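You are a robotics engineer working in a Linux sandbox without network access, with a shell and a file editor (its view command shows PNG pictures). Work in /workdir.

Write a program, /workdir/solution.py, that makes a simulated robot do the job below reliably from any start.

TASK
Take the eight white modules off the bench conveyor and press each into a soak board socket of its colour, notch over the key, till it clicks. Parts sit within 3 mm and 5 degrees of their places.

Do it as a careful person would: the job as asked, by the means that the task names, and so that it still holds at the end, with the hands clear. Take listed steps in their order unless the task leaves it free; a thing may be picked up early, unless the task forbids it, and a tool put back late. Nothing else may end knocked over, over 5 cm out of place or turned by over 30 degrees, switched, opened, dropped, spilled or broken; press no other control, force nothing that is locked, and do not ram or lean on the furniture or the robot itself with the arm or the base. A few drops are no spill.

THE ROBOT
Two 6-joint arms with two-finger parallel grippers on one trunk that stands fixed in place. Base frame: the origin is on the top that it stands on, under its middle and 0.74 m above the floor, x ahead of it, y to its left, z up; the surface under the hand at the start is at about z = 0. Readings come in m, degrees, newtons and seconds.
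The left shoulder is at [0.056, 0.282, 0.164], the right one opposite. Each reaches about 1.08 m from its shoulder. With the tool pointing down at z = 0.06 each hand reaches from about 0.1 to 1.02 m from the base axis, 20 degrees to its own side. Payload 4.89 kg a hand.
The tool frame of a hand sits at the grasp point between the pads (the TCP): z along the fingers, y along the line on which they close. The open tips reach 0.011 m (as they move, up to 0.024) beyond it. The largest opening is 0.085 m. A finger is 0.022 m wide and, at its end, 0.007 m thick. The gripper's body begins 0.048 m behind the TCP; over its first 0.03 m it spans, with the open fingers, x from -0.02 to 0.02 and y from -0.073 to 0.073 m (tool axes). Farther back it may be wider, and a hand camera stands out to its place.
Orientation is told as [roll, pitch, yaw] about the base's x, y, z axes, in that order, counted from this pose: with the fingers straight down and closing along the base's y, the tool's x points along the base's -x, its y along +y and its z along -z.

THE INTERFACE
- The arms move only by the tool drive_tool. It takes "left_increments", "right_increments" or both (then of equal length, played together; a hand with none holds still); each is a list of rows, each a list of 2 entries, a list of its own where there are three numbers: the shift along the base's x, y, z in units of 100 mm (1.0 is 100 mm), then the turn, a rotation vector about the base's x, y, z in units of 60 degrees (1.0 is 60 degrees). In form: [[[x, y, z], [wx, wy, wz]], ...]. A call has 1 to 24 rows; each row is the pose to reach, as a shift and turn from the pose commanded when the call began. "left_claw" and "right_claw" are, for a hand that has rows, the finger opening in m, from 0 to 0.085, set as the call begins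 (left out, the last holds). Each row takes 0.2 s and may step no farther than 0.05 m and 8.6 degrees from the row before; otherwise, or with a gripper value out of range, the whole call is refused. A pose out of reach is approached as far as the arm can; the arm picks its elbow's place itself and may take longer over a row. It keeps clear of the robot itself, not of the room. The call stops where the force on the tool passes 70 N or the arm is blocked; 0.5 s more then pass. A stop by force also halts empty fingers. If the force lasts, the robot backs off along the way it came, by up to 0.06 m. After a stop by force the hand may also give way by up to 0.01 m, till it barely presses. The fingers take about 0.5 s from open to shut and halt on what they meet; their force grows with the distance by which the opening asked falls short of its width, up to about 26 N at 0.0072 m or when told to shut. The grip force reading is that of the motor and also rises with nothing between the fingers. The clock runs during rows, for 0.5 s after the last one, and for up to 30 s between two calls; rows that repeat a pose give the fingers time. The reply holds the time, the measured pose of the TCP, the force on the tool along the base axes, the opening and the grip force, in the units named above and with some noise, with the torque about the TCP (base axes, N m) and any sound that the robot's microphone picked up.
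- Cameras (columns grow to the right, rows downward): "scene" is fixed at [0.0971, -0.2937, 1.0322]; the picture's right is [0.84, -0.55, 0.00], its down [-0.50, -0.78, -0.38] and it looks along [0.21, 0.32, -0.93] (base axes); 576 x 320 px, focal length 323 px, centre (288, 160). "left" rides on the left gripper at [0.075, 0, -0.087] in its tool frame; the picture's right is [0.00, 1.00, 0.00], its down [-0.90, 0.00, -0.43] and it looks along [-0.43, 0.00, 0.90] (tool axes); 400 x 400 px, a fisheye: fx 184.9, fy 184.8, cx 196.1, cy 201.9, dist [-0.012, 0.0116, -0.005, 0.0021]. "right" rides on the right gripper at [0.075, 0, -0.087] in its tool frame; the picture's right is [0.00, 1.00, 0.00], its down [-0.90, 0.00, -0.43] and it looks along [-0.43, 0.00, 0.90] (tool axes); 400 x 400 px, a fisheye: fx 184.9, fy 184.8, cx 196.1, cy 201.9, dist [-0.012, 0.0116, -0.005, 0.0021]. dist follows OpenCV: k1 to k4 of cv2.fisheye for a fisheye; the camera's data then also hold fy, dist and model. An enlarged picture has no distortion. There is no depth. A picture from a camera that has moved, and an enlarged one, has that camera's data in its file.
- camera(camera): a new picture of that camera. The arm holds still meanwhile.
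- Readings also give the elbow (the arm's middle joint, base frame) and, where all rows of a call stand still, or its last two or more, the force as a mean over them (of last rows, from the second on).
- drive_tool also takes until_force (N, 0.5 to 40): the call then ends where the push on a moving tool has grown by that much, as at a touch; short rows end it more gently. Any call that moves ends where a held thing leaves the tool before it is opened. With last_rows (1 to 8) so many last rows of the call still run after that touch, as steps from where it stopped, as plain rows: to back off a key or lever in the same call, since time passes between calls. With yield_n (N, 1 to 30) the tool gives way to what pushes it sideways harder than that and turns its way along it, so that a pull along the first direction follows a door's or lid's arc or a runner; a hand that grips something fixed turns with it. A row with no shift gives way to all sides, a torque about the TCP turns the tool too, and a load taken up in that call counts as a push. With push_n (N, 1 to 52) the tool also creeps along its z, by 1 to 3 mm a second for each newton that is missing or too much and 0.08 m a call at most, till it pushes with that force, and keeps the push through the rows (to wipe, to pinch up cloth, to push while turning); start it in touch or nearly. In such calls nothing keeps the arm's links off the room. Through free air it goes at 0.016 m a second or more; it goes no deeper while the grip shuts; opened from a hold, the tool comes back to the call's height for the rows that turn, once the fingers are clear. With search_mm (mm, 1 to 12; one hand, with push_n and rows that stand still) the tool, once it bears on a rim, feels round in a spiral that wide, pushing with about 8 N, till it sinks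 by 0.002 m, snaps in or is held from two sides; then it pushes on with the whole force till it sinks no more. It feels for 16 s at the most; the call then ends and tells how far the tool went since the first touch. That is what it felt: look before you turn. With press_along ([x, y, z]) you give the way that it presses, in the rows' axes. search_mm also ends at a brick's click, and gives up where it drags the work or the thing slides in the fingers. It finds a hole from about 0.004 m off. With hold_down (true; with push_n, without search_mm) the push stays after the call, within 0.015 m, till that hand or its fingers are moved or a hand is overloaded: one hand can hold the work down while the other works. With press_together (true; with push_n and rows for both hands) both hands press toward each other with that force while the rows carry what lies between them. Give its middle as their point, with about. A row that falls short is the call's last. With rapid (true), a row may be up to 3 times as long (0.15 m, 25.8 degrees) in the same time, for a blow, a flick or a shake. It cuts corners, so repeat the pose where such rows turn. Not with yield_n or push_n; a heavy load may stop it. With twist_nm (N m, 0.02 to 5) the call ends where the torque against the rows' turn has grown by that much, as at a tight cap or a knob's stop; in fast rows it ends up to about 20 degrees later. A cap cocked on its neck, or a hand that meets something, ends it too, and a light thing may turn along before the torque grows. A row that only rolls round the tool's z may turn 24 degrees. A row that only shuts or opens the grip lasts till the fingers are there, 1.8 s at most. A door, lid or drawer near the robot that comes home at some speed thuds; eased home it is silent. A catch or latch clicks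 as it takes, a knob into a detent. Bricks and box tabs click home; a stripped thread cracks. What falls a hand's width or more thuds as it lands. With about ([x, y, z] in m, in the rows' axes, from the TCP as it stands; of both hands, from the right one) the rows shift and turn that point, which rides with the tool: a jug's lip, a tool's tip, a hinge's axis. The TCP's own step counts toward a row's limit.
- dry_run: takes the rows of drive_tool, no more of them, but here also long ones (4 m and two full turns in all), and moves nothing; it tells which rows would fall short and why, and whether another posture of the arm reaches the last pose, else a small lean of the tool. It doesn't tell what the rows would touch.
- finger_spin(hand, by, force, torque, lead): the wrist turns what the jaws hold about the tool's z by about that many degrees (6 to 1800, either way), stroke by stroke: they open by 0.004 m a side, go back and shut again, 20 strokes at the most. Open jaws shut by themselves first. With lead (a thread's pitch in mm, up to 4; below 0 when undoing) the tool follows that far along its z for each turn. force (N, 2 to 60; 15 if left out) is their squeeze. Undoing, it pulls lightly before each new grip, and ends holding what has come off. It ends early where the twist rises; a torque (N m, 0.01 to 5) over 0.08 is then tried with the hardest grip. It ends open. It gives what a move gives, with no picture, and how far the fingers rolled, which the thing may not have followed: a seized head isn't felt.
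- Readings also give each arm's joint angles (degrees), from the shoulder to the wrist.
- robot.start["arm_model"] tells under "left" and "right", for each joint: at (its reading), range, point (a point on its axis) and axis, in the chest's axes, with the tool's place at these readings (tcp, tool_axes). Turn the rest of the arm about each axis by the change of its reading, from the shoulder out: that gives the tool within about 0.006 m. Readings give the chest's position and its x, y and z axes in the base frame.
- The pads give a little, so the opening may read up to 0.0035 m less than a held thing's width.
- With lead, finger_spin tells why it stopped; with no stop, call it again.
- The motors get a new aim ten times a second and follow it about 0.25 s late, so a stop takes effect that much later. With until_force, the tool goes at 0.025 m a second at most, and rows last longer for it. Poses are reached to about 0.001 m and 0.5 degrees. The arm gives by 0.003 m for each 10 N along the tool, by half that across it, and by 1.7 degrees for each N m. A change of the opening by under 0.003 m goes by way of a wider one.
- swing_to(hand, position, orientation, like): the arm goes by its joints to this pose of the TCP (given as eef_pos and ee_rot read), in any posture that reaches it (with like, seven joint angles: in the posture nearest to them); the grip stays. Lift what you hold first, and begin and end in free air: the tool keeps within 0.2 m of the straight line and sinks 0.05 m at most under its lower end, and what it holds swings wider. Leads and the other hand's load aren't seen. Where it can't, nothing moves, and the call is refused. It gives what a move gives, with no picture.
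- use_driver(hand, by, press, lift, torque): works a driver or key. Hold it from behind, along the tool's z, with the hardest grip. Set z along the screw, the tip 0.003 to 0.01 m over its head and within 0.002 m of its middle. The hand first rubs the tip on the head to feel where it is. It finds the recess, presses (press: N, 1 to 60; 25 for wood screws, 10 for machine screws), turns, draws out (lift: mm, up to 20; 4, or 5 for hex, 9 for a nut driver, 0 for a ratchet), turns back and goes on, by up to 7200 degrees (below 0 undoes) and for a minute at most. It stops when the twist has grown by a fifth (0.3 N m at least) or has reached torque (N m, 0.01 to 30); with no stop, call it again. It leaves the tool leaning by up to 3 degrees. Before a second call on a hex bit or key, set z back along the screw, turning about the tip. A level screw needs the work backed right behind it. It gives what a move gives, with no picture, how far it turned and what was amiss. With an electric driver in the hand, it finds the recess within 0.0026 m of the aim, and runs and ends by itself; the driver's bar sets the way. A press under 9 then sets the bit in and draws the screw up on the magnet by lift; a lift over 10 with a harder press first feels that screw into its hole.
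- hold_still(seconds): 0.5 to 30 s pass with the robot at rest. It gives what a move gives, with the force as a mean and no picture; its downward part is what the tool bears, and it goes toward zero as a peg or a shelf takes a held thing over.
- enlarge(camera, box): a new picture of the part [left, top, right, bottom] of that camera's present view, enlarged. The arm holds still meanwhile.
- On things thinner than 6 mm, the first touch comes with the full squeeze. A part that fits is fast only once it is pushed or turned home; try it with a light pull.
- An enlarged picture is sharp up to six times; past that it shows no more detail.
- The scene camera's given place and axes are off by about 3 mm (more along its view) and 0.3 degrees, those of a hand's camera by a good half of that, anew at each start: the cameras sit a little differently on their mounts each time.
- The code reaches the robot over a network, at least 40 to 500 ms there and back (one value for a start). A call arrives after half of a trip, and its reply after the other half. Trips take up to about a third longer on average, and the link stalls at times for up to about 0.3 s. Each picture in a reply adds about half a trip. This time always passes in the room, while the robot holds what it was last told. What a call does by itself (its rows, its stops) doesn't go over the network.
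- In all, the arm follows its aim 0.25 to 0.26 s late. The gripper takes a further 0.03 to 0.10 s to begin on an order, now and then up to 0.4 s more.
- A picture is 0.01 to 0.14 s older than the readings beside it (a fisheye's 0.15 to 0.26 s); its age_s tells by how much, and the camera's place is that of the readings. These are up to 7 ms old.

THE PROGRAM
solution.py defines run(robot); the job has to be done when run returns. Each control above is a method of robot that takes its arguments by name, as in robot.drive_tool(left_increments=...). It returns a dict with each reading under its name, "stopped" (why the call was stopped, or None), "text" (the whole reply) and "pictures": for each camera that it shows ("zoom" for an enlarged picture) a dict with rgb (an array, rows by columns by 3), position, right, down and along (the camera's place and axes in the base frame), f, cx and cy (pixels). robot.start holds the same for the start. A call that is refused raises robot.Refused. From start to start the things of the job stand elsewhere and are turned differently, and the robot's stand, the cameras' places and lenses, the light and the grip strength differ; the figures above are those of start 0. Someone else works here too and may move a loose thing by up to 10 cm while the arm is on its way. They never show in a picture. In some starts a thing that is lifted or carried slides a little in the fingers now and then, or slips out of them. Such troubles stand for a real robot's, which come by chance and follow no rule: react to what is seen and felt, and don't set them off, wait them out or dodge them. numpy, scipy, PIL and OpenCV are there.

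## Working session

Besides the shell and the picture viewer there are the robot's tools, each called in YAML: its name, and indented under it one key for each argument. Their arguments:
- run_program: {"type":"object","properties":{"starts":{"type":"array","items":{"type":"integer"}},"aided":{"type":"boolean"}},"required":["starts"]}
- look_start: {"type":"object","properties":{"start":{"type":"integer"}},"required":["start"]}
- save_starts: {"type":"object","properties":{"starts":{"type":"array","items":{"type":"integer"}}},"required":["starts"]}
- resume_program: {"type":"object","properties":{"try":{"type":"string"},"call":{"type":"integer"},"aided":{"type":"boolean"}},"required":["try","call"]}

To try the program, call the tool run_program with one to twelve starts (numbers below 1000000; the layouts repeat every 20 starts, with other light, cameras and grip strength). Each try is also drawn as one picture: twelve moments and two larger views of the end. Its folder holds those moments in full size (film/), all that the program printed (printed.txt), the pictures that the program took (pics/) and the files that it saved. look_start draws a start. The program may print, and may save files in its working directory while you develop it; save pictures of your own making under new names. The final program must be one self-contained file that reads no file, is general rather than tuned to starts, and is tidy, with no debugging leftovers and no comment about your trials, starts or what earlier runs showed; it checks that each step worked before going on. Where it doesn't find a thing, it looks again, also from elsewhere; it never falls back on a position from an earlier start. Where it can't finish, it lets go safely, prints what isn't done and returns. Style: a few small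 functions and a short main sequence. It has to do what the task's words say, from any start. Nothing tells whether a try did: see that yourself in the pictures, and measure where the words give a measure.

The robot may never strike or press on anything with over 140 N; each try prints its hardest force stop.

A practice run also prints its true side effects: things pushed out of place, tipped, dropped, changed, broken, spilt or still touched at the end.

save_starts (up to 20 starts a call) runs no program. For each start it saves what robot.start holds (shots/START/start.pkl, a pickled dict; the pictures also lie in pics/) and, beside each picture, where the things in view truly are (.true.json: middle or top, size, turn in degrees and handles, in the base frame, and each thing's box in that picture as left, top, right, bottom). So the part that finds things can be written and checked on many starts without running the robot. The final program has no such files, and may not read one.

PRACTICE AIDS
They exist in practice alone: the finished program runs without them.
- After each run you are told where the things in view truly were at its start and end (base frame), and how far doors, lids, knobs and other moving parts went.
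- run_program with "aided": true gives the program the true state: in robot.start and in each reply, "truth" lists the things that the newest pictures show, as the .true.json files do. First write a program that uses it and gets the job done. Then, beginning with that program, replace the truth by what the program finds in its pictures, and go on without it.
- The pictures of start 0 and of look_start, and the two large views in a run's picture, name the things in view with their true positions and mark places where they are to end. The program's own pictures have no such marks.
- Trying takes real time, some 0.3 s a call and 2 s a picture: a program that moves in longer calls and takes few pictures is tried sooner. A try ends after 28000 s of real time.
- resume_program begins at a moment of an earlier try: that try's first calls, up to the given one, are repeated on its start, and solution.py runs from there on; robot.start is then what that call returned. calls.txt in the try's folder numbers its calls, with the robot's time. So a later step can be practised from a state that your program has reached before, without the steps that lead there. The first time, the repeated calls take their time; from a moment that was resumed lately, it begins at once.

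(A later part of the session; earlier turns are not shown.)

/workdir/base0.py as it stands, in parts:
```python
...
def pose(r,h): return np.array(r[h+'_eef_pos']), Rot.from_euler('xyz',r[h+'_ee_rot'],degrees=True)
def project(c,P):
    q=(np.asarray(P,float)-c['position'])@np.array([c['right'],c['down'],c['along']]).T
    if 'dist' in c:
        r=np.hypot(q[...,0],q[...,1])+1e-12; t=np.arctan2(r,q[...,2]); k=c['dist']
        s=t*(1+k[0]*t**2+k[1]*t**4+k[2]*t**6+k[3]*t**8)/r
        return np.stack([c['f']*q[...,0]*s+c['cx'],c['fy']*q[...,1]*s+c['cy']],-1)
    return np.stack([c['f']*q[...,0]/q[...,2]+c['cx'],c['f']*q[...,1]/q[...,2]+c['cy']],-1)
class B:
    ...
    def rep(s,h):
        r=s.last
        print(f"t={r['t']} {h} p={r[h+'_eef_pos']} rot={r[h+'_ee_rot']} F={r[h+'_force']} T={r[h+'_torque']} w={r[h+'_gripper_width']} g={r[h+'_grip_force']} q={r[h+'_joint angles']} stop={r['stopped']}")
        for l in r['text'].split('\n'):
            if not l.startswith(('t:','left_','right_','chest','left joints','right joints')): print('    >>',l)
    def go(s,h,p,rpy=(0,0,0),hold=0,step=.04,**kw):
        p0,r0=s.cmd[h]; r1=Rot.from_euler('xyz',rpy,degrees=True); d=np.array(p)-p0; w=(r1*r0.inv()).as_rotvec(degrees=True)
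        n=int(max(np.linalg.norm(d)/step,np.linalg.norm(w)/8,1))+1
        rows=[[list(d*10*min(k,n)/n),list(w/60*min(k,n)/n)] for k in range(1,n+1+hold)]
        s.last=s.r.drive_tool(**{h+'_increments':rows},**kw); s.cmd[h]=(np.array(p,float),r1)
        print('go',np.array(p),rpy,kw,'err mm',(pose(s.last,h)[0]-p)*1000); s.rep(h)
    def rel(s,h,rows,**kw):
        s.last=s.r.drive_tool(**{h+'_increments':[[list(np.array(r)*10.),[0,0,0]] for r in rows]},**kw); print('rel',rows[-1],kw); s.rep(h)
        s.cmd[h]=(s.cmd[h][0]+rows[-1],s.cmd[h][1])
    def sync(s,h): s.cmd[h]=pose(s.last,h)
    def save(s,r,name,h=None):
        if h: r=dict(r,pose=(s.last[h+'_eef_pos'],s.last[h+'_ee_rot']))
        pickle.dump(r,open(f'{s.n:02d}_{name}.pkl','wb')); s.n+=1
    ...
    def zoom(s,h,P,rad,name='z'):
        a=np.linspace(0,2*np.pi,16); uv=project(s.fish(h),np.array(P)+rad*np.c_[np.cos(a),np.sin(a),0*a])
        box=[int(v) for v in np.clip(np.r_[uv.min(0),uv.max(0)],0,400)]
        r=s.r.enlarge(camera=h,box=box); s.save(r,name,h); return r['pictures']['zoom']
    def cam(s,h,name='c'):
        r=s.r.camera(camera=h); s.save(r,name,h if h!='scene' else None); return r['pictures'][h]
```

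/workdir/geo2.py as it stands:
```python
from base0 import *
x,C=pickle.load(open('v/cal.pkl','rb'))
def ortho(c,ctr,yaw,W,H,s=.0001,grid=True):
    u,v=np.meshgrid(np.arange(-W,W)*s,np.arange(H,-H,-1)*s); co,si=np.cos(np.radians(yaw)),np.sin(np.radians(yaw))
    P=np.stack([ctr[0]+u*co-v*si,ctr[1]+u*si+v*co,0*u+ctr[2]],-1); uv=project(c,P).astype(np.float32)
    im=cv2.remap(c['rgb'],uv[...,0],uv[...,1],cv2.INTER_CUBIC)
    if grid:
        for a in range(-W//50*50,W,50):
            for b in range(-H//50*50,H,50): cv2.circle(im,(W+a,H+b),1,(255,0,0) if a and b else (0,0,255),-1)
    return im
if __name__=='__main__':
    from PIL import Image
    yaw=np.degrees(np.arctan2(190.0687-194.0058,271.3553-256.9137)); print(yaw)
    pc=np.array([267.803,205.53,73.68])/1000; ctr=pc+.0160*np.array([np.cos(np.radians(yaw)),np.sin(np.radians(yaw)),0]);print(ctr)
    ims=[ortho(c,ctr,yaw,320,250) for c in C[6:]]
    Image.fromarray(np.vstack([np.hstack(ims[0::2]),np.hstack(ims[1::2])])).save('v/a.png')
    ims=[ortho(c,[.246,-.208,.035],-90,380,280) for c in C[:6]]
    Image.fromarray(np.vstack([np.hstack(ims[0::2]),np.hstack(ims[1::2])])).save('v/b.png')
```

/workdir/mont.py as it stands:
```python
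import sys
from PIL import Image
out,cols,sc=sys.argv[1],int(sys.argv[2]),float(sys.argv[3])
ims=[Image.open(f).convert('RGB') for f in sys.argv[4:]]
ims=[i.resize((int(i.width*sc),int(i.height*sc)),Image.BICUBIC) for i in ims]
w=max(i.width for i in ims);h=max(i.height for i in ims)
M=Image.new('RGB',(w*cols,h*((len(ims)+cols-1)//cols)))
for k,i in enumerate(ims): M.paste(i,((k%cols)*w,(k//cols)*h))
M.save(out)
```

View /workdir/v/a.png

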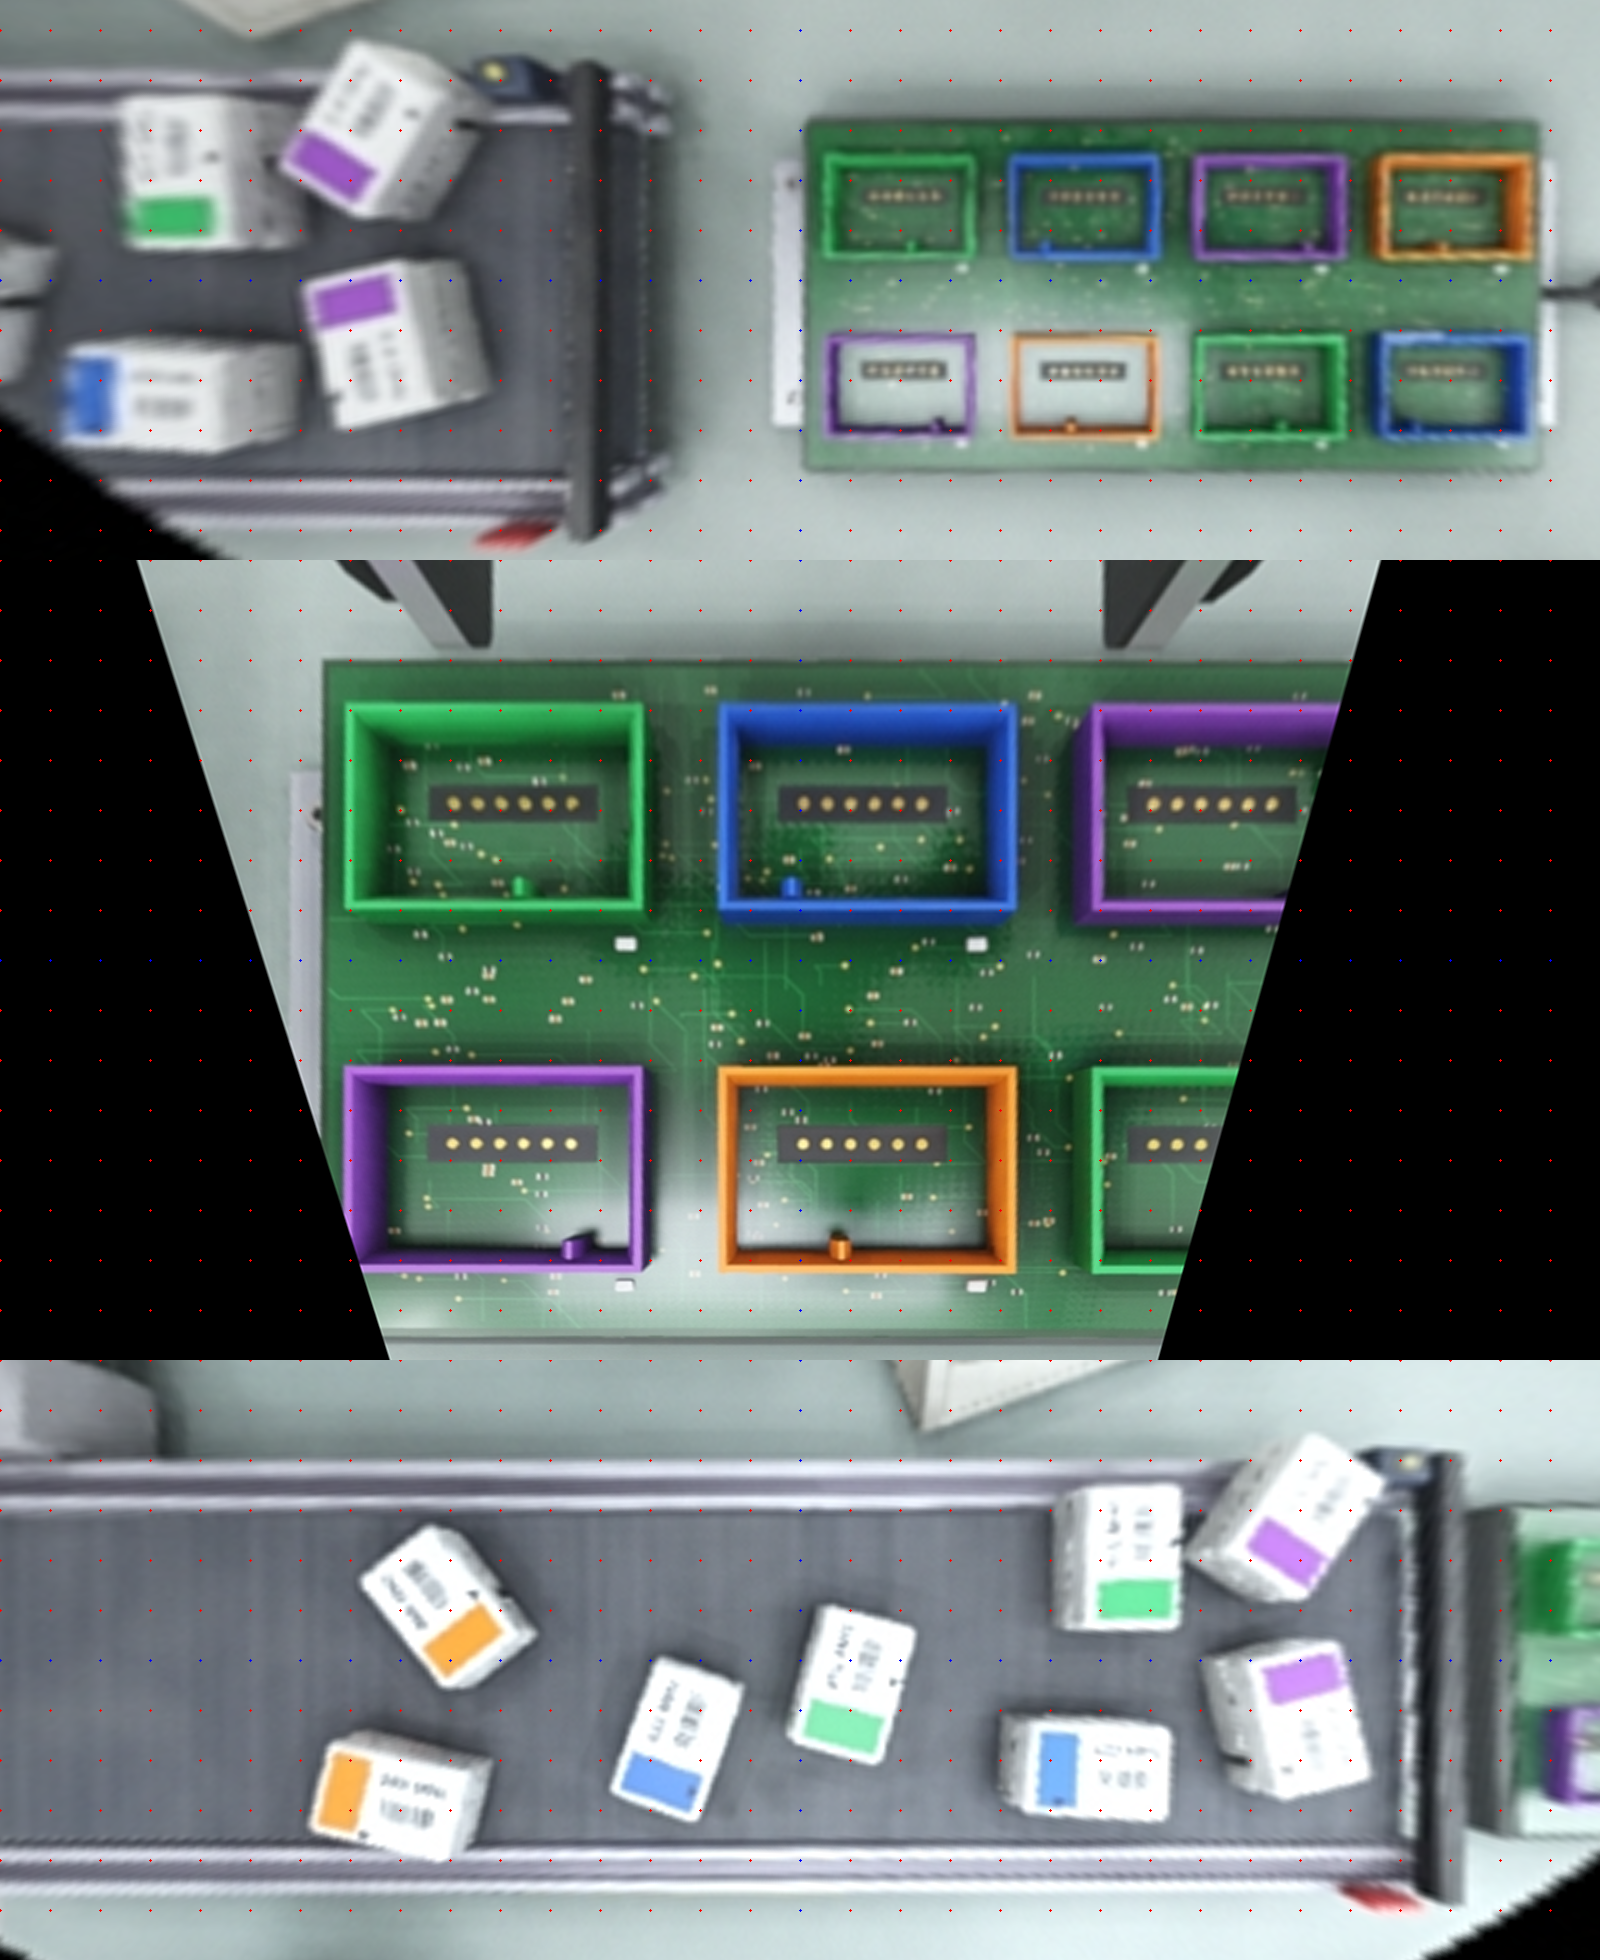

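```bash
cd /workdir; cat > e3.py <<'EOF'
def fine(b,h,p,yaw):
    b.go(h,p,[0,0,yaw],hold=2)
    b.go(h,p,[0,0,yaw],hold=2)
def run(robot):
    b=B(robot); h='right'
    for hh in('left','right'):
        p=pose(b.last,hh)[0]; b.go(hh,[p[0],p[1],.36])
    b.go(h,[.33,-.1,.36]); b.go(h,[.3,0,.15],[0,0,0])
    for M,yaw,S,py in (([.27,.035],14,[.2481,-.1388],90),([.345,.037],-33,[.3207,-.288],-90)):
        b.go(h,[*M,.12],[0,0,yaw],right_claw=.05); b.cam(h)
        fine(b,h,[*M,.105],yaw)
        b.go(h,[*M,.0835],[0,0,yaw],hold=1); b.cam(h)
        b.rel(h,[np.zeros(3)]*3,right_claw=0)
        b.go(h,[*M,.125],[0,0,yaw],hold=1)
        b.zoom(h,np.array([*M,.117]),.034,'held')
        b.go(h,[*S,.125],[0,0,py]); 
        fine(b,h,[*S,.078],py); b.cam(h); b.zoom(h,np.array([*S,.066]),.04,'held')
        for z in (.074,.071,.069,.067,.065,.063,.061,.060,.059,.058,.057,.056,.055,.054,.053,.052):
            b.go(h,[*S,z],[0,0,py],hold=2)
            if b.last['stopped'] or 'click' in b.last['text']: break
        b.cam(h); b.zoom(h,np.array([*S,.05]),.045,'in')
        b.sync(h)
        for k in range(3): b.rel(h,[np.array([0,0,.0015])]*3)
        b.rel(h,[np.zeros(3)]*3,right_claw=.05)
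        b.go(h,[*S,.125],[0,0,py]);b.cam(h); b.zoom(h,np.array([*S,.05]),.045,'in'); print(robot.camera(camera='scene')['truth'])
    b.go(h,[.33,.1,.2],[0,0,0]); b.cam(h)
    b.last=robot.hold_still(seconds=10);b.rep(h); b.cam(h)
EOF
cat base0.py e3.py > solution.py
```

```text
(no output)
```

run_program:
  starts: [0]
  aided: true

```text
start 0: the program ran to its end; ended at 132 s after 88 calls; force stops 0; side effects: none; picture: runs/004_start0/film.png
truly, at the start (base frame, m): plug-in module middle [0.33, 0.1, 0.062], turned 1.0 degrees; plug-in module middle [0.263, 0.266, 0.061], turned -20.0 degrees; plug-in module middle [0.27, 0.035, 0.061], turned -166.0 degrees; plug-in module middle [0.312, 0.353, 0.061], turned 38.0 degrees; plug-in module middle [0.345, 0.037, 0.063], turned -33.0 degrees; plug-in module middle [0.241, 0.371, 0.061], turned -104.0 degrees; plug-in module middle [0.283, 0.201, 0.061], turned -15.0 degrees; plug-in module middle [0.252, 0.112, 0.061], turned -93.0 degrees; leaflet middle [0.558, -0.008, 0.133], turned -70.0 degrees
truly, at the end (base frame, m): plug-in module middle [0.33, 0.1, 0.062], turned 1.0 degrees; plug-in module middle [0.263, 0.266, 0.061], turned -20.0 degrees; plug-in module middle [0.249, -0.14, 0.048], turned -84.0 degrees; plug-in module middle [0.312, 0.353, 0.061], turned 38.0 degrees; plug-in module middle [0.322, -0.289, 0.045], turned -90.0 degrees; plug-in module middle [0.241, 0.371, 0.061], turned -104.0 degrees; plug-in module middle [0.283, 0.201, 0.061], turned -15.0 degrees; plug-in module middle [0.252, 0.112, 0.061], turned -93.0 degrees; leaflet middle [0.558, -0.008, 0.133], turned -70.0 degrees
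.5, 1.9, 38.9] T=[-0.14, 0.38, -0.04] w=0.0341 g=25.4 q=[-0.8, -17.3, 0.0, 150.6, 133.3, 89.9, 89.1] stop=None
rel [0.     0.     0.0015] {}
t=111.7 right p=[0.3208, -0.2894, 0.0589] rot=[0.0, 0.0, -89.9] F=[-1.9, 0.4, 33.7] T=[-0.19, 0.41, -0.09] w=0.0341 g=26.0 q=[-0.8, -17.3, 0.0, 150.6, 133.3, 90.0, 89.1] stop=None
rel [0. 0. 0.] {'right_claw': 0.05}
t=114.4 right p=[0.3207, -0.2895, 0.059] rot=[0.0, 0.0, -90.0] F=[-0.1, -0.3, -0.2] T=[0.0, 0.02, -0.01] w=0.0502 g=0.0 q=[-0.8, -17.4, 0.0, 150.6, 133.3, 90.0, 89.2] stop=None
go [ 0.3207 -0.288   0.125 ] [0, 0, -90] {} err mm [ -0.8   1.  -15. ]
t=115.6 right p=[0.3199, -0.287, 0.11] rot=[0.1, 0.1, -89.9] F=[-0.2, 0.3, -0.1] T=[-0.05, -0.03, -0.01] w=0.0502 g=0.1 q=[-0.3, -25.1, 0.0, 145.3, 120.3, 89.9, 89.6] stop=None
[{'name': 'plug-in module', 'centre': [0.33, 0.1, 0.062], 'size': [0.052, 0.034, 0.026], 'yaw': 1.0, 'tilt': 2, 'foot_top_z': [0.048, 0.076]}, {'name': 'plug-in module', 'centre': [0.263, 0.266, 0.061], 'size': [0.052, 0.034, 0.026], 'yaw': -20.0, 'tilt': 0, 'foot_top_z': [0.048, 0.074]}, {'name': 'plug-in module', 'centre': [0.249, -0.14, 0.048], 'size': [0.052, 0.034, 0.026], 'yaw': -84.0, 'tilt': 19, 'foot_top_z': [0.026, 0.07]}, {'name': 'plug-in module', 'centre': [0.312, 0.353, 0.061], 'size': [0.052, 0.034, 0.026], 'yaw': 38.0, 'tilt': 0, 'foot_top_z': [0.048, 0.074]}, {'name': 'plug-in module', 'centre': [0.322, -0.289, 0.045], 'size': [0.052, 0.034, 0.026], 'yaw': -90.0, 'tilt': 13, 'foot_top_z': [0.026, 0.065]}, {'name': 'plug-in module', 'centre': [0.241, 0.371, 0.061], 'size': [0.052, 0.034, 0.026], 'yaw': -104.0, 'tilt': 0, 'foot_top_z': [0.048, 0.074]}, {'name': 'plug-in module', 'centre': [0.283, 0.201, 0.061], 'size': [0.052, 0.034, 0.026], 'yaw': -15.0, 'tilt': 0, 'foot_top_z': [0.048, 0.074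]}, {'name': 'plug-in module', 'centre': [0.252, 0.112, 0.061], 'size': [0.052, 0.034, 0.026], 'yaw': -93.0, 'tilt': 0, 'foot_top_z': [0.048, 0.074]}, {'name': 'leaflet', 'centre': [0.558, -0.008, 0.133], 'size': [0.42, 0.193, 0.265], 'yaw': -70.0, 'tilt': 0, 'foot_top_z': [0.0, 0.265]}]
go [0.33 0.1  0.2 ] [0, 0, 0] {} err mm [ -2.6  -1.1 -14.5]
t=120.4 right p=[0.3274, 0.0989, 0.1855] rot=[-0.1, 0.2, 0.0] F=[1.2, 0.2, -0.1] T=[-0.01, 0.01, -0.01] w=0.0502 g=0.0 q=[49.5, 14.4, 0.0, 97.7, 112.0, 89.9, 49.5] stop=None
t=131.7 right p=[0.3274, 0.0987, 0.1857] rot=[0.0, 0.1, -0.1] F=[-0.1, 0.4, -0.7] T=[0.0, -0.03, 0.0] w=0.0502 g=0.1 q=[49.4, 14.3, 0.0, 97.9, 112.2, 89.9, 49.5] stop=None
```

```bash
cd /workdir/runs/004_start0; sed -e 's/ q=.*\] stop/ stop/' printed.txt | grep -v "^\[{" | paste - - | cut -c1-260 | sed -n '4,75p'; cd /workdir; python3 mont.py v/a.png 5 1 $(ls runs/004_start0/pics/*.png | grep -v -E "scene|000_")
```

```text
go [0.3  0.   0.15] [0, 0, 0] {} err mm [-1.5 -1.5  0.8]	t=6.6 right p=[0.2985, -0.0015, 0.1508] rot=[-0.2, 0.1, 0.0] F=[-0.6, 1.2, -0.2] T=[0.02, -0.01, 0.03] w=0.0851 g=0.1 stop=None
go [0.27  0.035 0.12 ] [0, 0, 14] {'right_claw': 0.05} err mm [-0.3 -0.1  0.1]	t=7.8 right p=[0.2697, 0.0349, 0.1201] rot=[-0.3, -0.2, 13.9] F=[-0.7, -0.4, -0.4] T=[0.01, -0.02, -0.02] w=0.0501 g=0.0 stop=None
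go [0.27  0.035 0.105] [0, 0, 14] {} err mm [ 0.6 -0.1 -0.2]	t=10.0 right p=[0.2706, 0.0349, 0.1048] rot=[0.1, 0.1, 13.9] F=[-0.2, 0.2, -0.4] T=[0.02, 0.01, -0.01] w=0.0501 g=0.1 stop=None
go [0.27  0.035 0.105] [0, 0, 14] {} err mm [ 0.6 -0.1 -0.1]	t=11.6 right p=[0.2706, 0.0349, 0.1049] rot=[0.1, 0.1, 13.9] F=[-0.1, 0.8, -0.3] T=[0.02, -0.04, -0.03] w=0.0501 g=0.2 stop=None
go [0.27   0.035  0.0835] [0, 0, 14] {} err mm [-0.5 -1.7  0.6]	t=13.0 right p=[0.2695, 0.0333, 0.0841] rot=[0.1, 0.1, 13.9] F=[-0.1, 0.0, -0.1] T=[0.04, -0.02, 0.0] w=0.0501 g=0.0 stop=None
rel [0. 0. 0.] {'right_claw': 0}	t=15.2 right p=[0.2695, 0.0333, 0.0844] rot=[0.1, 0.1, 13.9] F=[0.9, -0.2, 0.0] T=[0.0, -0.03, 0.01] w=0.0339 g=26.0 stop=None
go [0.27  0.035 0.125] [0, 0, 14] {} err mm [1.4 0.6 0.2]	t=16.6 right p=[0.2714, 0.0356, 0.1252] rot=[0.1, 0.1, 13.9] F=[0.5, 0.4, -0.6] T=[-0.02, -0.01, 0.01] w=0.0339 g=25.8 stop=None
go [ 0.2481 -0.1388  0.125 ] [0, 0, 90] {} err mm [-0.2 -0.2 -0.6]	t=19.9 right p=[0.2479, -0.139, 0.1244] rot=[0.1, 0.0, 90.0] F=[-0.2, 0.7, -0.7] T=[-0.01, -0.03, 0.01] w=0.0339 g=25.9 stop=None
go [ 0.2481 -0.1388  0.078 ] [0, 0, 90] {} err mm [-0.4  0.3  2.6]	t=21.5 right p=[0.2477, -0.1385, 0.0806] rot=[0.1, 0.0, 89.9] F=[-0.1, -0.5, -0.4] T=[0.01, -0.01, 0.02] w=0.0339 g=25.7 stop=None
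go [ 0.2481 -0.1388  0.078 ] [0, 0, 90] {} err mm [-0.5  0.3  2.6]	t=23.1 right p=[0.2476, -0.1385, 0.0806] rot=[0.1, 0.0, 89.9] F=[-1.1, 0.0, 0.1] T=[0.01, 0.0, 0.0] w=0.0339 g=26.3 stop=None
go [ 0.2481 -0.1388  0.074 ] [0, 0, 90] {} err mm [-0.2  1.   2.1]	t=25.8 right p=[0.2479, -0.1378, 0.0761] rot=[0.1, 0.0, 89.9] F=[0.3, -0.8, -1.6] T=[0.0, 0.0, -0.02] w=0.0339 g=26.3 stop=None
go [ 0.2481 -0.1388  0.071 ] [0, 0, 90] {} err mm [0.  1.  1.2]	t=27.4 right p=[0.2481, -0.1378, 0.0722] rot=[0.1, 0.0, 89.9] F=[-0.5, -0.4, 0.1] T=[0.0, 0.01, -0.01] w=0.0339 g=25.7 stop=None
go [ 0.2481 -0.1388  0.069 ] [0, 0, 90] {} err mm [-0.1  0.6  2.9]	t=29.0 right p=[0.248, -0.1382, 0.0719] rot=[0.0, -0.2, 89.9] F=[-0.1, 0.2, 5.7] T=[0.16, -0.07, 0.0] w=0.0339 g=25.3 stop=None
go [ 0.2481 -0.1388  0.067 ] [0, 0, 90] {} err mm [0.4 0.6 4.9]	t=30.6 right p=[0.2485, -0.1382, 0.0719] rot=[0.0, -0.3, 89.9] F=[-0.7, -0.2, 11.4] T=[0.08, -0.01, -0.02] w=0.0339 g=25.6 stop=None
go [ 0.2481 -0.1388  0.065 ] [0, 0, 90] {} err mm [0.5 0.6 6.8]	t=32.3 right p=[0.2486, -0.1382, 0.0718] rot=[0.0, -0.3, 89.9] F=[-1.9, 0.7, 16.6] T=[0.07, 0.02, 0.0] w=0.0339 g=25.9 stop=None
go [ 0.2481 -0.1388  0.063 ] [0, 0, 90] {} err mm [0.7 0.6 8.8]	t=33.9 right p=[0.2488, -0.1382, 0.0718] rot=[0.1, -0.2, 89.9] F=[-3.7, -1.4, 22.3] T=[0.03, 0.14, 0.01] w=0.0339 g=25.5 stop=None
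go [ 0.2481 -0.1388  0.061 ] [0, 0, 90] {} err mm [1.1 0.8 8.7]	t=35.5 right p=[0.2492, -0.138, 0.0697] rot=[0.1, -0.2, 89.9] F=[-4.4, -1.7, 25.4] T=[-0.03, 0.19, 0.0] w=0.0339 g=25.6 stop=None
go [ 0.2481 -0.1388  0.06  ] [0, 0, 90] {} err mm [1.4 0.9 9.6]	t=37.2 right p=[0.2495, -0.1379, 0.0696] rot=[0.1, -0.2, 89.9] F=[-3.4, -1.1, 25.5] T=[0.02, 0.16, 0.01] w=0.0339 g=26.2 stop=None
go [ 0.2481 -0.1388  0.059 ] [0, 0, 90] {} err mm [1.4 1.4 9.8]	t=38.9 right p=[0.2495, -0.1374, 0.0688] rot=[0.0, -0.1, 89.9] F=[-3.6, -4.7, 33.6] T=[-0.06, 0.28, 0.04] w=0.0339 g=25.9 stop=None
go [ 0.2481 -0.1388  0.058 ] [0, 0, 90] {} err mm [ 1.4  1.6 10.7]	t=40.5 right p=[0.2495, -0.1372, 0.0687] rot=[0.0, -0.2, 89.9] F=[-1.7, -1.7, 29.9] T=[-0.04, 0.18, 0.03] w=0.0339 g=25.8 stop=None
go [ 0.2481 -0.1388  0.057 ] [0, 0, 90] {} err mm [ 1.7  1.6 11.7]	t=42.1 right p=[0.2498, -0.1372, 0.0687] rot=[0.1, -0.3, 89.9] F=[-4.3, -0.8, 30.9] T=[0.0, 0.21, -0.01] w=0.0339 g=25.7 stop=None
go [ 0.2481 -0.1388  0.056 ] [0, 0, 90] {} err mm [ 1.9  1.7 12.6]	t=43.7 right p=[0.25, -0.1371, 0.0686] rot=[0.0, -0.2, 89.9] F=[-2.5, -3.0, 35.8] T=[-0.02, 0.22, 0.03] w=0.0339 g=25.5 stop=None
go [ 0.2481 -0.1388  0.055 ] [0, 0, 90] {} err mm [ 2.   2.  13.7]	t=45.3 right p=[0.2501, -0.1368, 0.0687] rot=[0.0, -0.2, 89.9] F=[-1.6, -2.9, 36.4] T=[-0.04, 0.2, 0.04] w=0.0339 g=26.1 stop=None
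go [ 0.2481 -0.1388  0.054 ] [0, 0, 90] {} err mm [1.7 1.5 9.5]	t=47.0 right p=[0.2498, -0.1373, 0.0635] rot=[-0.1, -0.2, 89.9] F=[-0.8, -1.3, 23.6] T=[0.0, 0.06, 0.07] w=0.0339 g=25.3 stop=None
go [ 0.2481 -0.1388  0.053 ] [0, 0, 90] {} err mm [ 1.7  1.7 10.2]	t=48.6 right p=[0.2498, -0.1371, 0.0632] rot=[-0.1, -0.2, 89.9] F=[-1.0, -1.8, 23.8] T=[-0.03, 0.1, 0.02] w=0.0339 g=26.0 stop=None
go [ 0.2481 -0.1388  0.052 ] [0, 0, 90] {} err mm [1.8 1.9 9.4]	t=50.3 right p=[0.2499, -0.1369, 0.0614] rot=[-0.1, -0.2, 89.9] F=[-1.5, -1.6, 24.7] T=[-0.05, 0.1, 0.01] w=0.0339 g=25.5 stop=None
rel [0.     0.     0.0015] {}	t=52.7 right p=[0.2499, -0.1368, 0.0614] rot=[-0.1, -0.2, 89.9] F=[-0.1, -0.2, 21.2] T=[-0.03, 0.08, 0.0] w=0.0339 g=26.3 stop=None
rel [0.     0.     0.0015] {}	t=54.1 right p=[0.25, -0.1372, 0.0614] rot=[0.0, -0.3, 89.9] F=[-0.3, 3.7, 16.0] T=[0.03, 0.1, -0.02] w=0.0339 g=25.7 stop=None
rel [0.     0.     0.0015] {}	t=55.5 right p=[0.2495, -0.1376, 0.0616] rot=[-0.1, -0.2, 89.9] F=[2.6, 2.3, 12.0] T=[0.02, 0.06, -0.02] w=0.0339 g=26.2 stop=None
rel [0. 0. 0.] {'right_claw': 0.05}	t=57.7 right p=[0.2495, -0.1375, 0.0617] rot=[-0.1, -0.2, 89.9] F=[0.2, 0.0, 0.5] T=[0.06, 0.0, 0.0] w=0.0502 g=0.0 stop=None
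go [ 0.2481 -0.1388  0.125 ] [0, 0, 90] {} err mm [ -3.9  -1.3 -11.5]	t=58.9 right p=[0.2442, -0.1401, 0.1135] rot=[0.0, 0.1, 89.8] F=[0.6, -0.3, -0.2] T=[-0.01, 0.02, 0.0] w=0.0502 g=0.0 stop=None
go [0.345 0.037 0.12 ] [0, 0, -33] {'right_claw': 0.05} err mm [-1.2 -0.5 -9.6]	t=64.3 right p=[0.3438, 0.0365, 0.1104] rot=[-0.2, 0.2, -33.0] F=[0.2, -0.3, -0.3] T=[0.01, -0.01, 0.02] w=0.0502 g=0.0 stop=None
go [0.345 0.037 0.105] [0, 0, -33] {} err mm [-1.6 -1.5 -9.3]	t=66.5 right p=[0.3434, 0.0355, 0.0957] rot=[0.0, 0.3, -32.8] F=[0.5, 0.1, 0.0] T=[-0.02, -0.01, 0.02] w=0.0502 g=0.1 stop=None
go [0.345 0.037 0.105] [0, 0, -33] {} err mm [-1.6 -1.5 -9.2]	t=68.1 right p=[0.3434, 0.0355, 0.0958] rot=[0.0, 0.3, -32.8] F=[-0.5, 0.2, 0.1] T=[0.0, -0.02, 0.01] w=0.0502 g=0.0 stop=None
go [0.345  0.037  0.0835] [0, 0, -33] {} err mm [-2.  -2.2 -9.2]	t=69.5 right p=[0.343, 0.0348, 0.0743] rot=[0.0, 0.3, -32.8] F=[0.6, -0.5, -0.5] T=[0.02, 0.0, 0.01] w=0.0502 g=0.1 stop=None
rel [0. 0. 0.] {'right_claw': 0}	t=71.8 right p=[0.343, 0.0349, 0.0746] rot=[0.0, 0.3, -32.8] F=[-0.8, 0.4, 0.7] T=[-0.01, -0.05, 0.03] w=0.0341 g=26.4 stop=None
go [0.345 0.037 0.125] [0, 0, -33] {} err mm [ -0.3  -0.3 -10.3]	t=73.2 right p=[0.3447, 0.0367, 0.1147] rot=[0.0, 0.3, -32.8] F=[-0.2, 0.5, -1.2] T=[0.01, 0.02, 0.0] w=0.0341 g=25.6 stop=None
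go [ 0.3207 -0.288   0.125 ] [0, 0, -90] {} err mm [ -6.3  -2.5 -10.4]	t=76.3 right p=[0.3144, -0.2905, 0.1146] rot=[-0.2, 0.3, -89.9] F=[1.0, 0.1, 0.0] T=[0.0, 0.03, 0.01] w=0.0341 g=25.4 stop=None
go [ 0.3207 -0.288   0.078 ] [0, 0, -90] {} err mm [ -4.2  -2.  -10. ]	t=77.9 right p=[0.3165, -0.29, 0.068] rot=[0.2, 0.3, -89.9] F=[0.6, -0.2, -0.1] T=[-0.02, -0.01, 0.02] w=0.0341 g=25.8 stop=None
go [ 0.3207 -0.288   0.078 ] [0, 0, -90] {} err mm [ -4.2  -2.  -10.1]	t=79.6 right p=[0.3165, -0.29, 0.0679] rot=[0.2, 0.3, -89.9] F=[0.4, 0.1, 0.2] T=[0.02, -0.03, 0.0] w=0.0341 g=26.2 stop=None
go [ 0.3207 -0.288   0.074 ] [0, 0, -90] {} err mm [ -3.5  -1.5 -10. ]	t=82.1 right p=[0.3172, -0.2895, 0.064] rot=[0.2, 0.4, -89.9] F=[-0.5, -0.3, -0.8] T=[0.02, -0.01, 0.02] w=0.0341 g=25.5 stop=None
go [ 0.3207 -0.288   0.071 ] [0, 0, -90] {} err mm [-2.4 -1.7 -8.7]	t=83.7 right p=[0.3183, -0.2897, 0.0623] rot=[0.1, 0.5, -89.8] F=[-1.1, -0.6, 3.4] T=[0.06, 0.05, 0.02] w=0.0341 g=26.0 stop=None
go [ 0.3207 -0.288   0.069 ] [0, 0, -90] {} err mm [-0.9 -2.4 -8.2]	t=85.3 right p=[0.3198, -0.2904, 0.0608] rot=[0.3, 0.4, -90.0] F=[2.9, 0.0, 2.0] T=[0.04, -0.04, -0.09] w=0.0341 g=26.3 stop=None
go [ 0.3207 -0.288   0.067 ] [0, 0, -90] {} err mm [-0.4 -1.8 -6.9]	t=86.9 right p=[0.3203, -0.2898, 0.0601] rot=[0.2, 0.2, -90.0] F=[2.3, -0.2, 5.9] T=[-0.02, 0.06, -0.05] w=0.0341 g=26.1 stop=None
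go [ 0.3207 -0.288   0.065 ] [0, 0, -90] {} err mm [-0.4 -1.8 -5.3]	t=88.5 right p=[0.3203, -0.2898, 0.0597] rot=[0.3, 0.1, -90.0] F=[4.3, 0.9, 12.5] T=[-0.13, 0.09, -0.08] w=0.0341 g=26.2 stop=None
go [ 0.3207 -0.288   0.063 ] [0, 0, -90] {} err mm [-0.1 -1.7 -3.8]	t=90.2 right p=[0.3206, -0.2897, 0.0592] rot=[0.2, 0.0, -90.0] F=[3.7, -0.1, 15.3] T=[-0.17, 0.15, -0.07] w=0.0341 g=26.0 stop=None
go [ 0.3207 -0.288   0.061 ] [0, 0, -90] {} err mm [ 0.  -1.4 -2. ]	t=91.8 right p=[0.3207, -0.2894, 0.059] rot=[0.2, -0.2, -89.9] F=[3.5, -3.5, 19.6] T=[-0.18, 0.22, -0.02] w=0.0341 g=26.1 stop=None
go [ 0.3207 -0.288   0.06  ] [0, 0, -90] {} err mm [ 0.  -1.4 -1.1]	t=93.4 right p=[0.3207, -0.2894, 0.0589] rot=[0.1, 0.0, -89.9] F=[1.6, 1.1, 23.5] T=[-0.17, 0.31, -0.02] w=0.0341 g=26.3 stop=None
go [ 0.3207 -0.288   0.059 ] [0, 0, -90] {} err mm [ 0.  -1.4 -0.1]	t=95.1 right p=[0.3207, -0.2894, 0.0589] rot=[0.0, 0.0, -89.9] F=[0.7, -0.2, 25.9] T=[-0.15, 0.33, -0.01] w=0.0341 g=26.4 stop=None
go [ 0.3207 -0.288   0.058 ] [0, 0, -90] {} err mm [ 0.  -1.4  0.9]	t=96.7 right p=[0.3207, -0.2894, 0.0589] rot=[0.0, 0.0, -89.9] F=[-1.1, 0.7, 29.4] T=[-0.17, 0.34, -0.01] w=0.0341 g=25.7 stop=None
go [ 0.3207 -0.288   0.057 ] [0, 0, -90] {} err mm [ 0.1 -1.4  1.9]	t=98.3 right p=[0.3208, -0.2894, 0.0589] rot=[0.0, 0.0, -89.9] F=[-3.3, 2.2, 33.6] T=[-0.21, 0.38, -0.04] w=0.0341 g=25.8 stop=None
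go [ 0.3207 -0.288   0.056 ] [0, 0, -90] {} err mm [ 0.1 -1.4  2.9]	t=99.9 right p=[0.3208, -0.2894, 0.0589] rot=[0.0, 0.0, -89.9] F=[-3.6, 1.7, 32.2] T=[-0.21, 0.38, -0.02] w=0.0341 g=26.1 stop=None
go [ 0.3207 -0.288   0.055 ] [0, 0, -90] {} err mm [ 0.1 -1.4  3.9]	t=101.6 right p=[0.3208, -0.2894, 0.0589] rot=[0.1, 0.1, -89.9] F=[0.3, 3.0, 33.8] T=[-0.16, 0.39, -0.08] w=0.0341 g=25.5 stop=None
go [ 0.3207 -0.288   0.054 ] [0, 0, -90] {} err mm [ 0.1 -1.4  4.9]	t=103.2 right p=[0.3208, -0.2894, 0.0589] rot=[0.0, 0.0, -89.9] F=[-2.8, -0.5, 37.6] T=[-0.18, 0.42, -0.09] w=0.0341 g=25.6 stop=None
go [ 0.3207 -0.288   0.053 ] [0, 0, -90] {} err mm [ 0.1 -1.4  5.9]	t=104.9 right p=[0.3208, -0.2894, 0.0589] rot=[0.0, 0.0, -89.9] F=[-3.4, 0.7, 44.1] T=[-0.16, 0.44, -0.03] w=0.0341 g=26.0 stop=None
go [ 0.3207 -0.288   0.052 ] [0, 0, -90] {} err mm [ 0.1 -1.4  6.8]	t=106.5 right p=[0.3208, -0.2894, 0.0588] rot=[0.0, 0.0, -89.9] F=[-5.5, -0.8, 47.4] T=[-0.24, 0.42, -0.01] w=0.0341 g=26.1 stop=None
rel [0.     0.     0.0015] {}	t=108.9 right p=[0.3208, -0.2894, 0.0589] rot=[0.0, 0.0, -89.9] F=[-7.7, 1.5, 44.0] T=[-0.2, 0.39, -0.05] w=0.0341 g=26.3 stop=None
rel [0.     0.     0.0015] {}	t=110.3 right p=[0.3208, -0.2894, 0.0589] rot=[0.0, 0.0, -89.9] F=[-4.5, 1.9, 38.9] T=[-0.14, 0.38, -0.04] w=0.0341 g=25.4 stop=None
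rel [0.     0.     0.0015] {}	t=111.7 right p=[0.3208, -0.2894, 0.0589] rot=[0.0, 0.0, -89.9] F=[-1.9, 0.4, 33.7] T=[-0.19, 0.41, -0.09] w=0.0341 g=26.0 stop=None
rel [0. 0. 0.] {'right_claw': 0.05}	t=114.4 right p=[0.3207, -0.2895, 0.059] rot=[0.0, 0.0, -90.0] F=[-0.1, -0.3, -0.2] T=[0.0, 0.02, -0.01] w=0.0502 g=0.0 stop=None
go [ 0.3207 -0.288   0.125 ] [0, 0, -90] {} err mm [ -0.8   1.  -15. ]	t=115.6 right p=[0.3199, -0.287, 0.11] rot=[0.1, 0.1, -89.9] F=[-0.2, 0.3, -0.1] T=[-0.05, -0.03, -0.01] w=0.0502 g=0.1 stop=None
go [0.33 0.1  0.2 ] [0, 0, 0] {} err mm [ -2.6  -1.1 -14.5]	t=120.4 right p=[0.3274, 0.0989, 0.1855] rot=[-0.1, 0.2, 0.0] F=[1.2, 0.2, -0.1] T=[-0.01, 0.01, -0.01] w=0.0502 g=0.0 stop=None
t=131.7 right p=[0.3274, 0.0987, 0.1857] rot=[0.0, 0.1, -0.1] F=[-0.1, 0.4, -0.7] T=[0.0, -0.03, 0.0] w=0.0502 g=0.1 stop=None	
```

View /workdir/v/a.png

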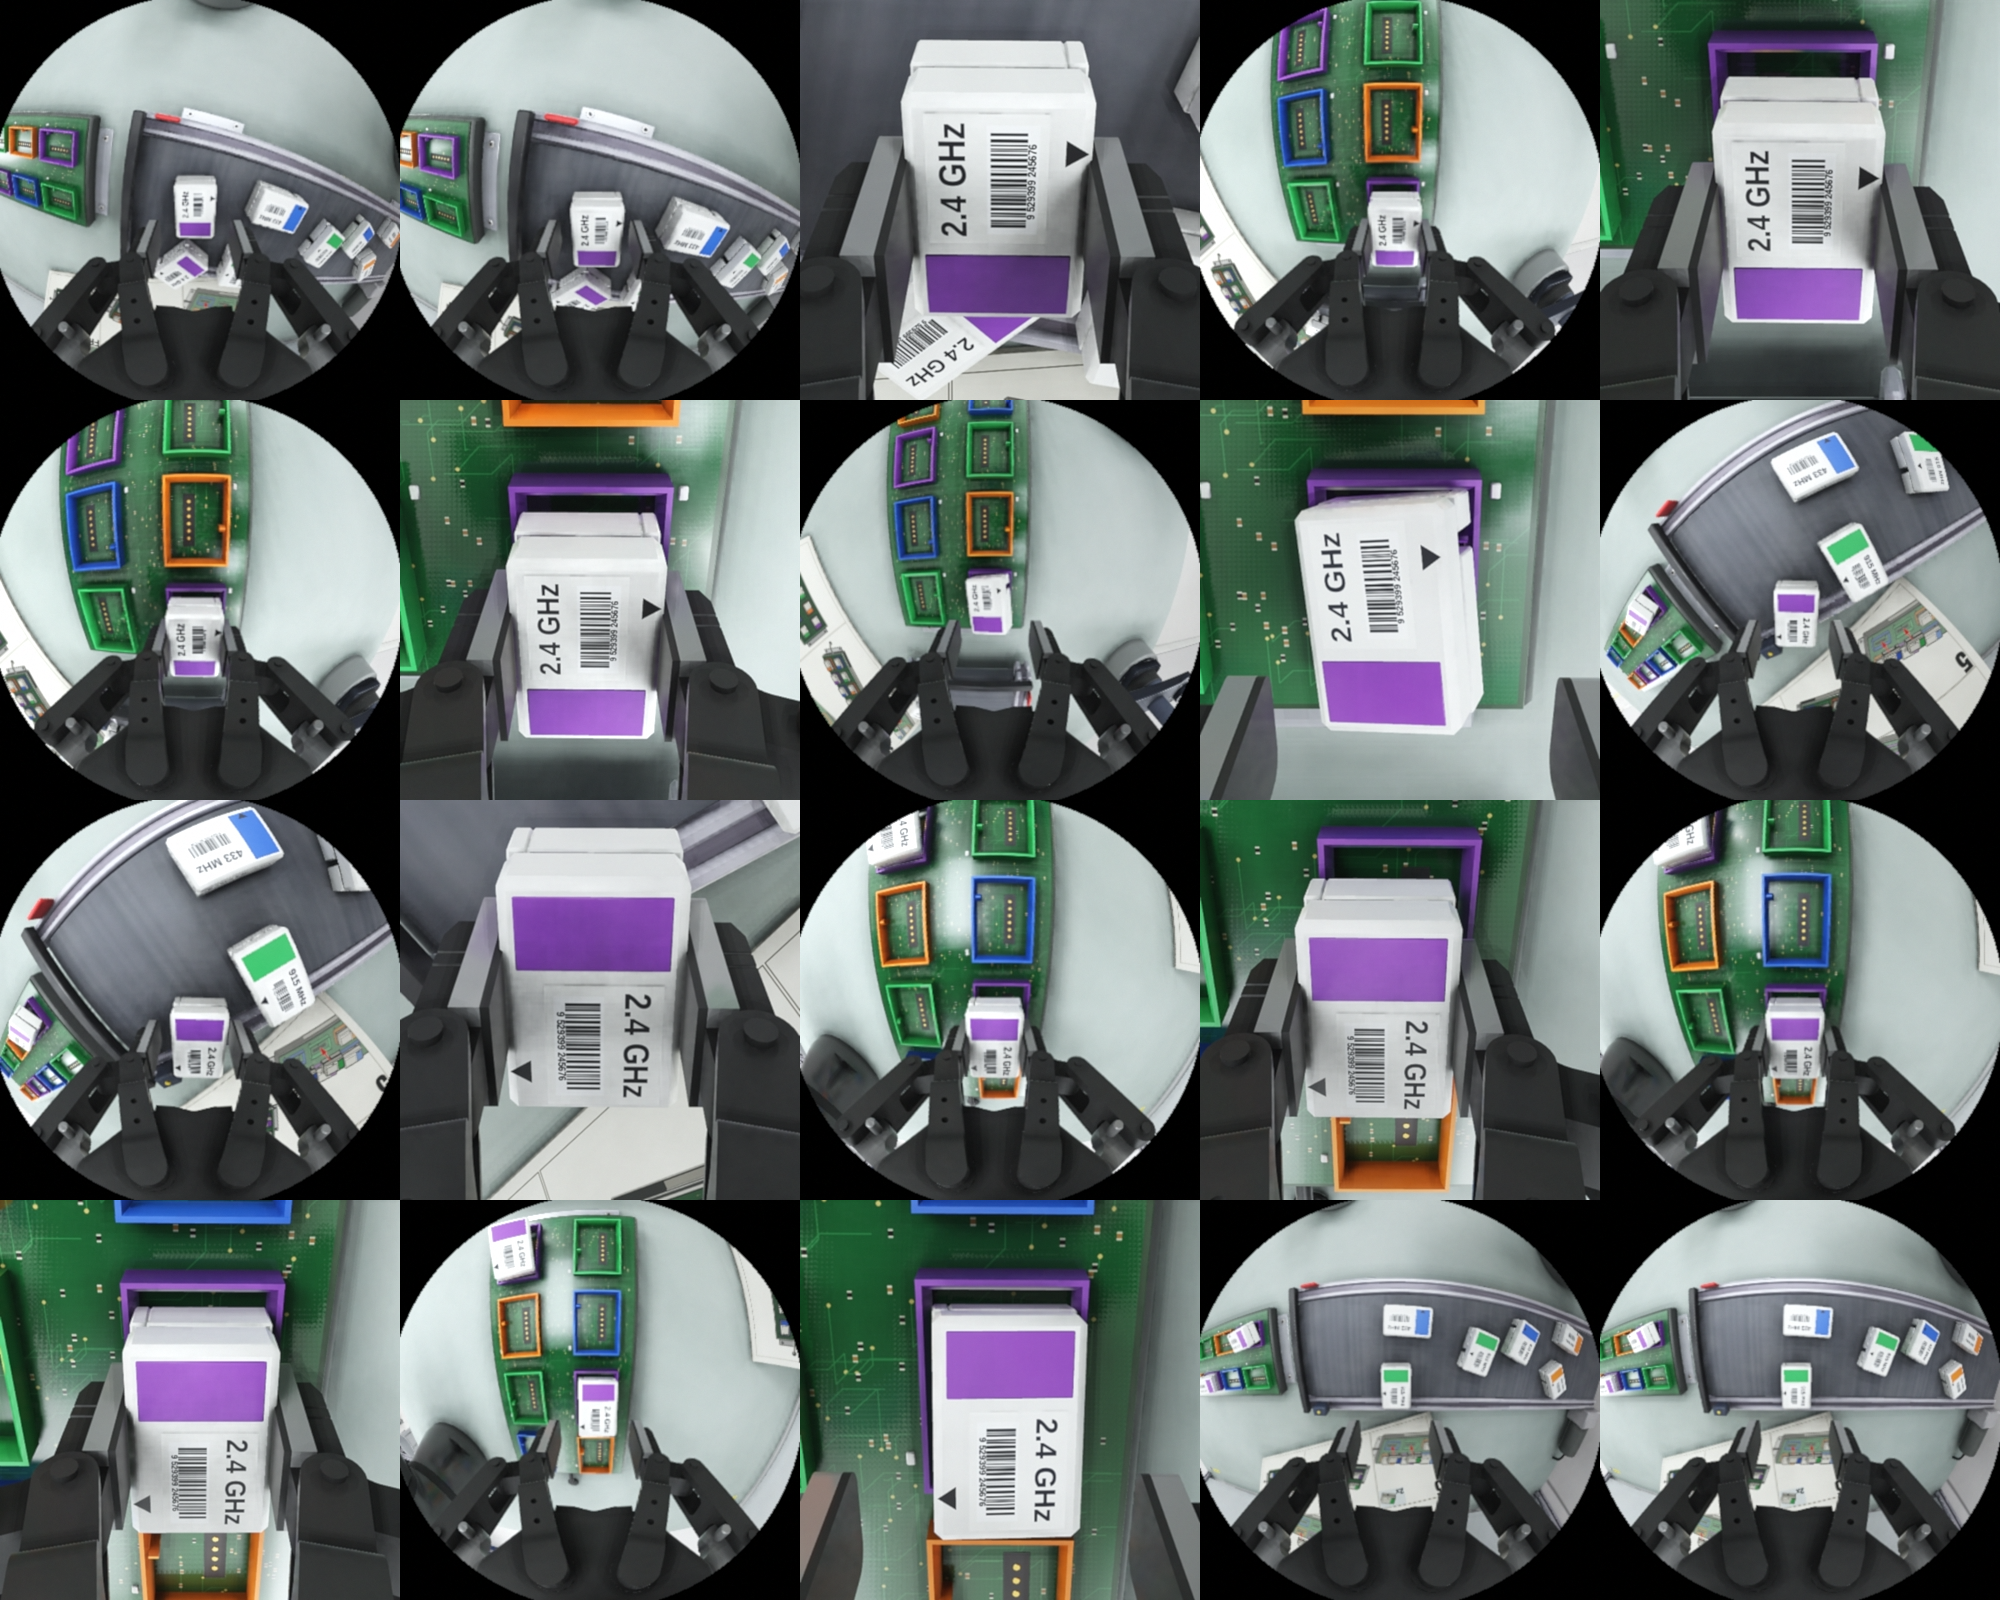

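```bash
cd /workdir; cat > geo4.py <<'EOF'
from geo2 import *
from PIL import Image
def plane(c,o,U,V,W,H,s=.0001):
    u,v=np.meshgrid(np.arange(-W,W)*s,np.arange(H,-H,-1)*s)
    P=o+u[...,None]*U+v[...,None]*V; uv=project(c,P).astype(np.float32)
    im=cv2.remap(c['rgb'],uv[...,0],uv[...,1],cv2.INTER_CUBIC)
    for a in range(-W//50*50,W,50):
        for b in range(-H//50*50,H,50): cv2.circle(im,(W+a,H+b),1,(255,0,0) if a and b else (0,0,255),-1)
    return im
a=np.radians(-15.25); X=np.array([np.cos(a),np.sin(a),0]);Y=np.array([-X[1],X[0],0]);Z=np.array([0,0,1.])
ctr=np.array([267.803,205.53,73.68])/1000+.0155*X-.013*Z
r1=[plane(C[9],ctr-.017*Y,X,Z,320,200),plane(C[11],ctr+.017*Y,-X,Z,320,200),plane(C[7],ctr-.026*X,-Y,Z,320,200)]
# pins
obs=[]
def back(c,uv,z):
    uv=np.asarray(uv,float); d=np.c_[(uv[:,0]-c['cx'])/c['f'],(uv[:,1]-c['cy'])/c['f'],np.ones(len(uv))]@np.array([c['right'],c['down'],c['along']])
    return c['position']+d*((z-c['position'][2])/d[:,2])[:,None]
for i,c in enumerate(C[:6]):
    g=c['rgb'][...,0]; m=(g>165).astype(np.uint8); n,l,st,ce=cv2.connectedComponentsWithStats(m)
    k=[j for j in range(1,n) if 30<st[j,4]<200]; P=back(c,ce[k],.025); s=(abs(P[:,0]-.2535)<.002)&(abs(P[:,1]+.2133)<.015)
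    uv=ce[k][s]; o=np.argsort(P[s][:,1]); print(len(o)); obs.append(uv[o])
from scipy.optimize import least_squares
r=least_squares(lambda x:np.concatenate([(project(c,x.reshape(6,3))-o).ravel() for c,o in zip(C,obs) if len(o)==6]),np.tile([.253,-.21,.025],6)); print(r.x.reshape(6,3)*1000,np.std(r.fun))
pc=r.x.reshape(6,3).mean(0); print(pc)
S=np.array([.24845,-.21325,.03]); X=np.array([0,-1.,0]);Y=np.array([1.,0,0])
r2=[plane(C[1],S-.0206*Y,X,Z,320,200),plane(C[3],S+.0296*X,Y,Z,320,200),plane(C[1],S+.0175*Y,X,Z,320,200)]
Image.fromarray(np.vstack([np.hstack(r1),np.hstack(r2)])).save('v/a.png')
EOF
python3 geo4.py
```

```text
6
6
6
6
6
6
[[ 253.2786 -225.4991   26.2154]
 [ 253.2714 -220.496    26.2414]
 [ 253.2774 -215.5124   26.2793]
 [ 253.2901 -210.521    26.2235]
 [ 253.3116 -205.5125   26.2552]
 [ 253.3216 -200.5094   26.2735]] 0.37368226501191415
[ 0.2533 -0.213   0.0262]
```

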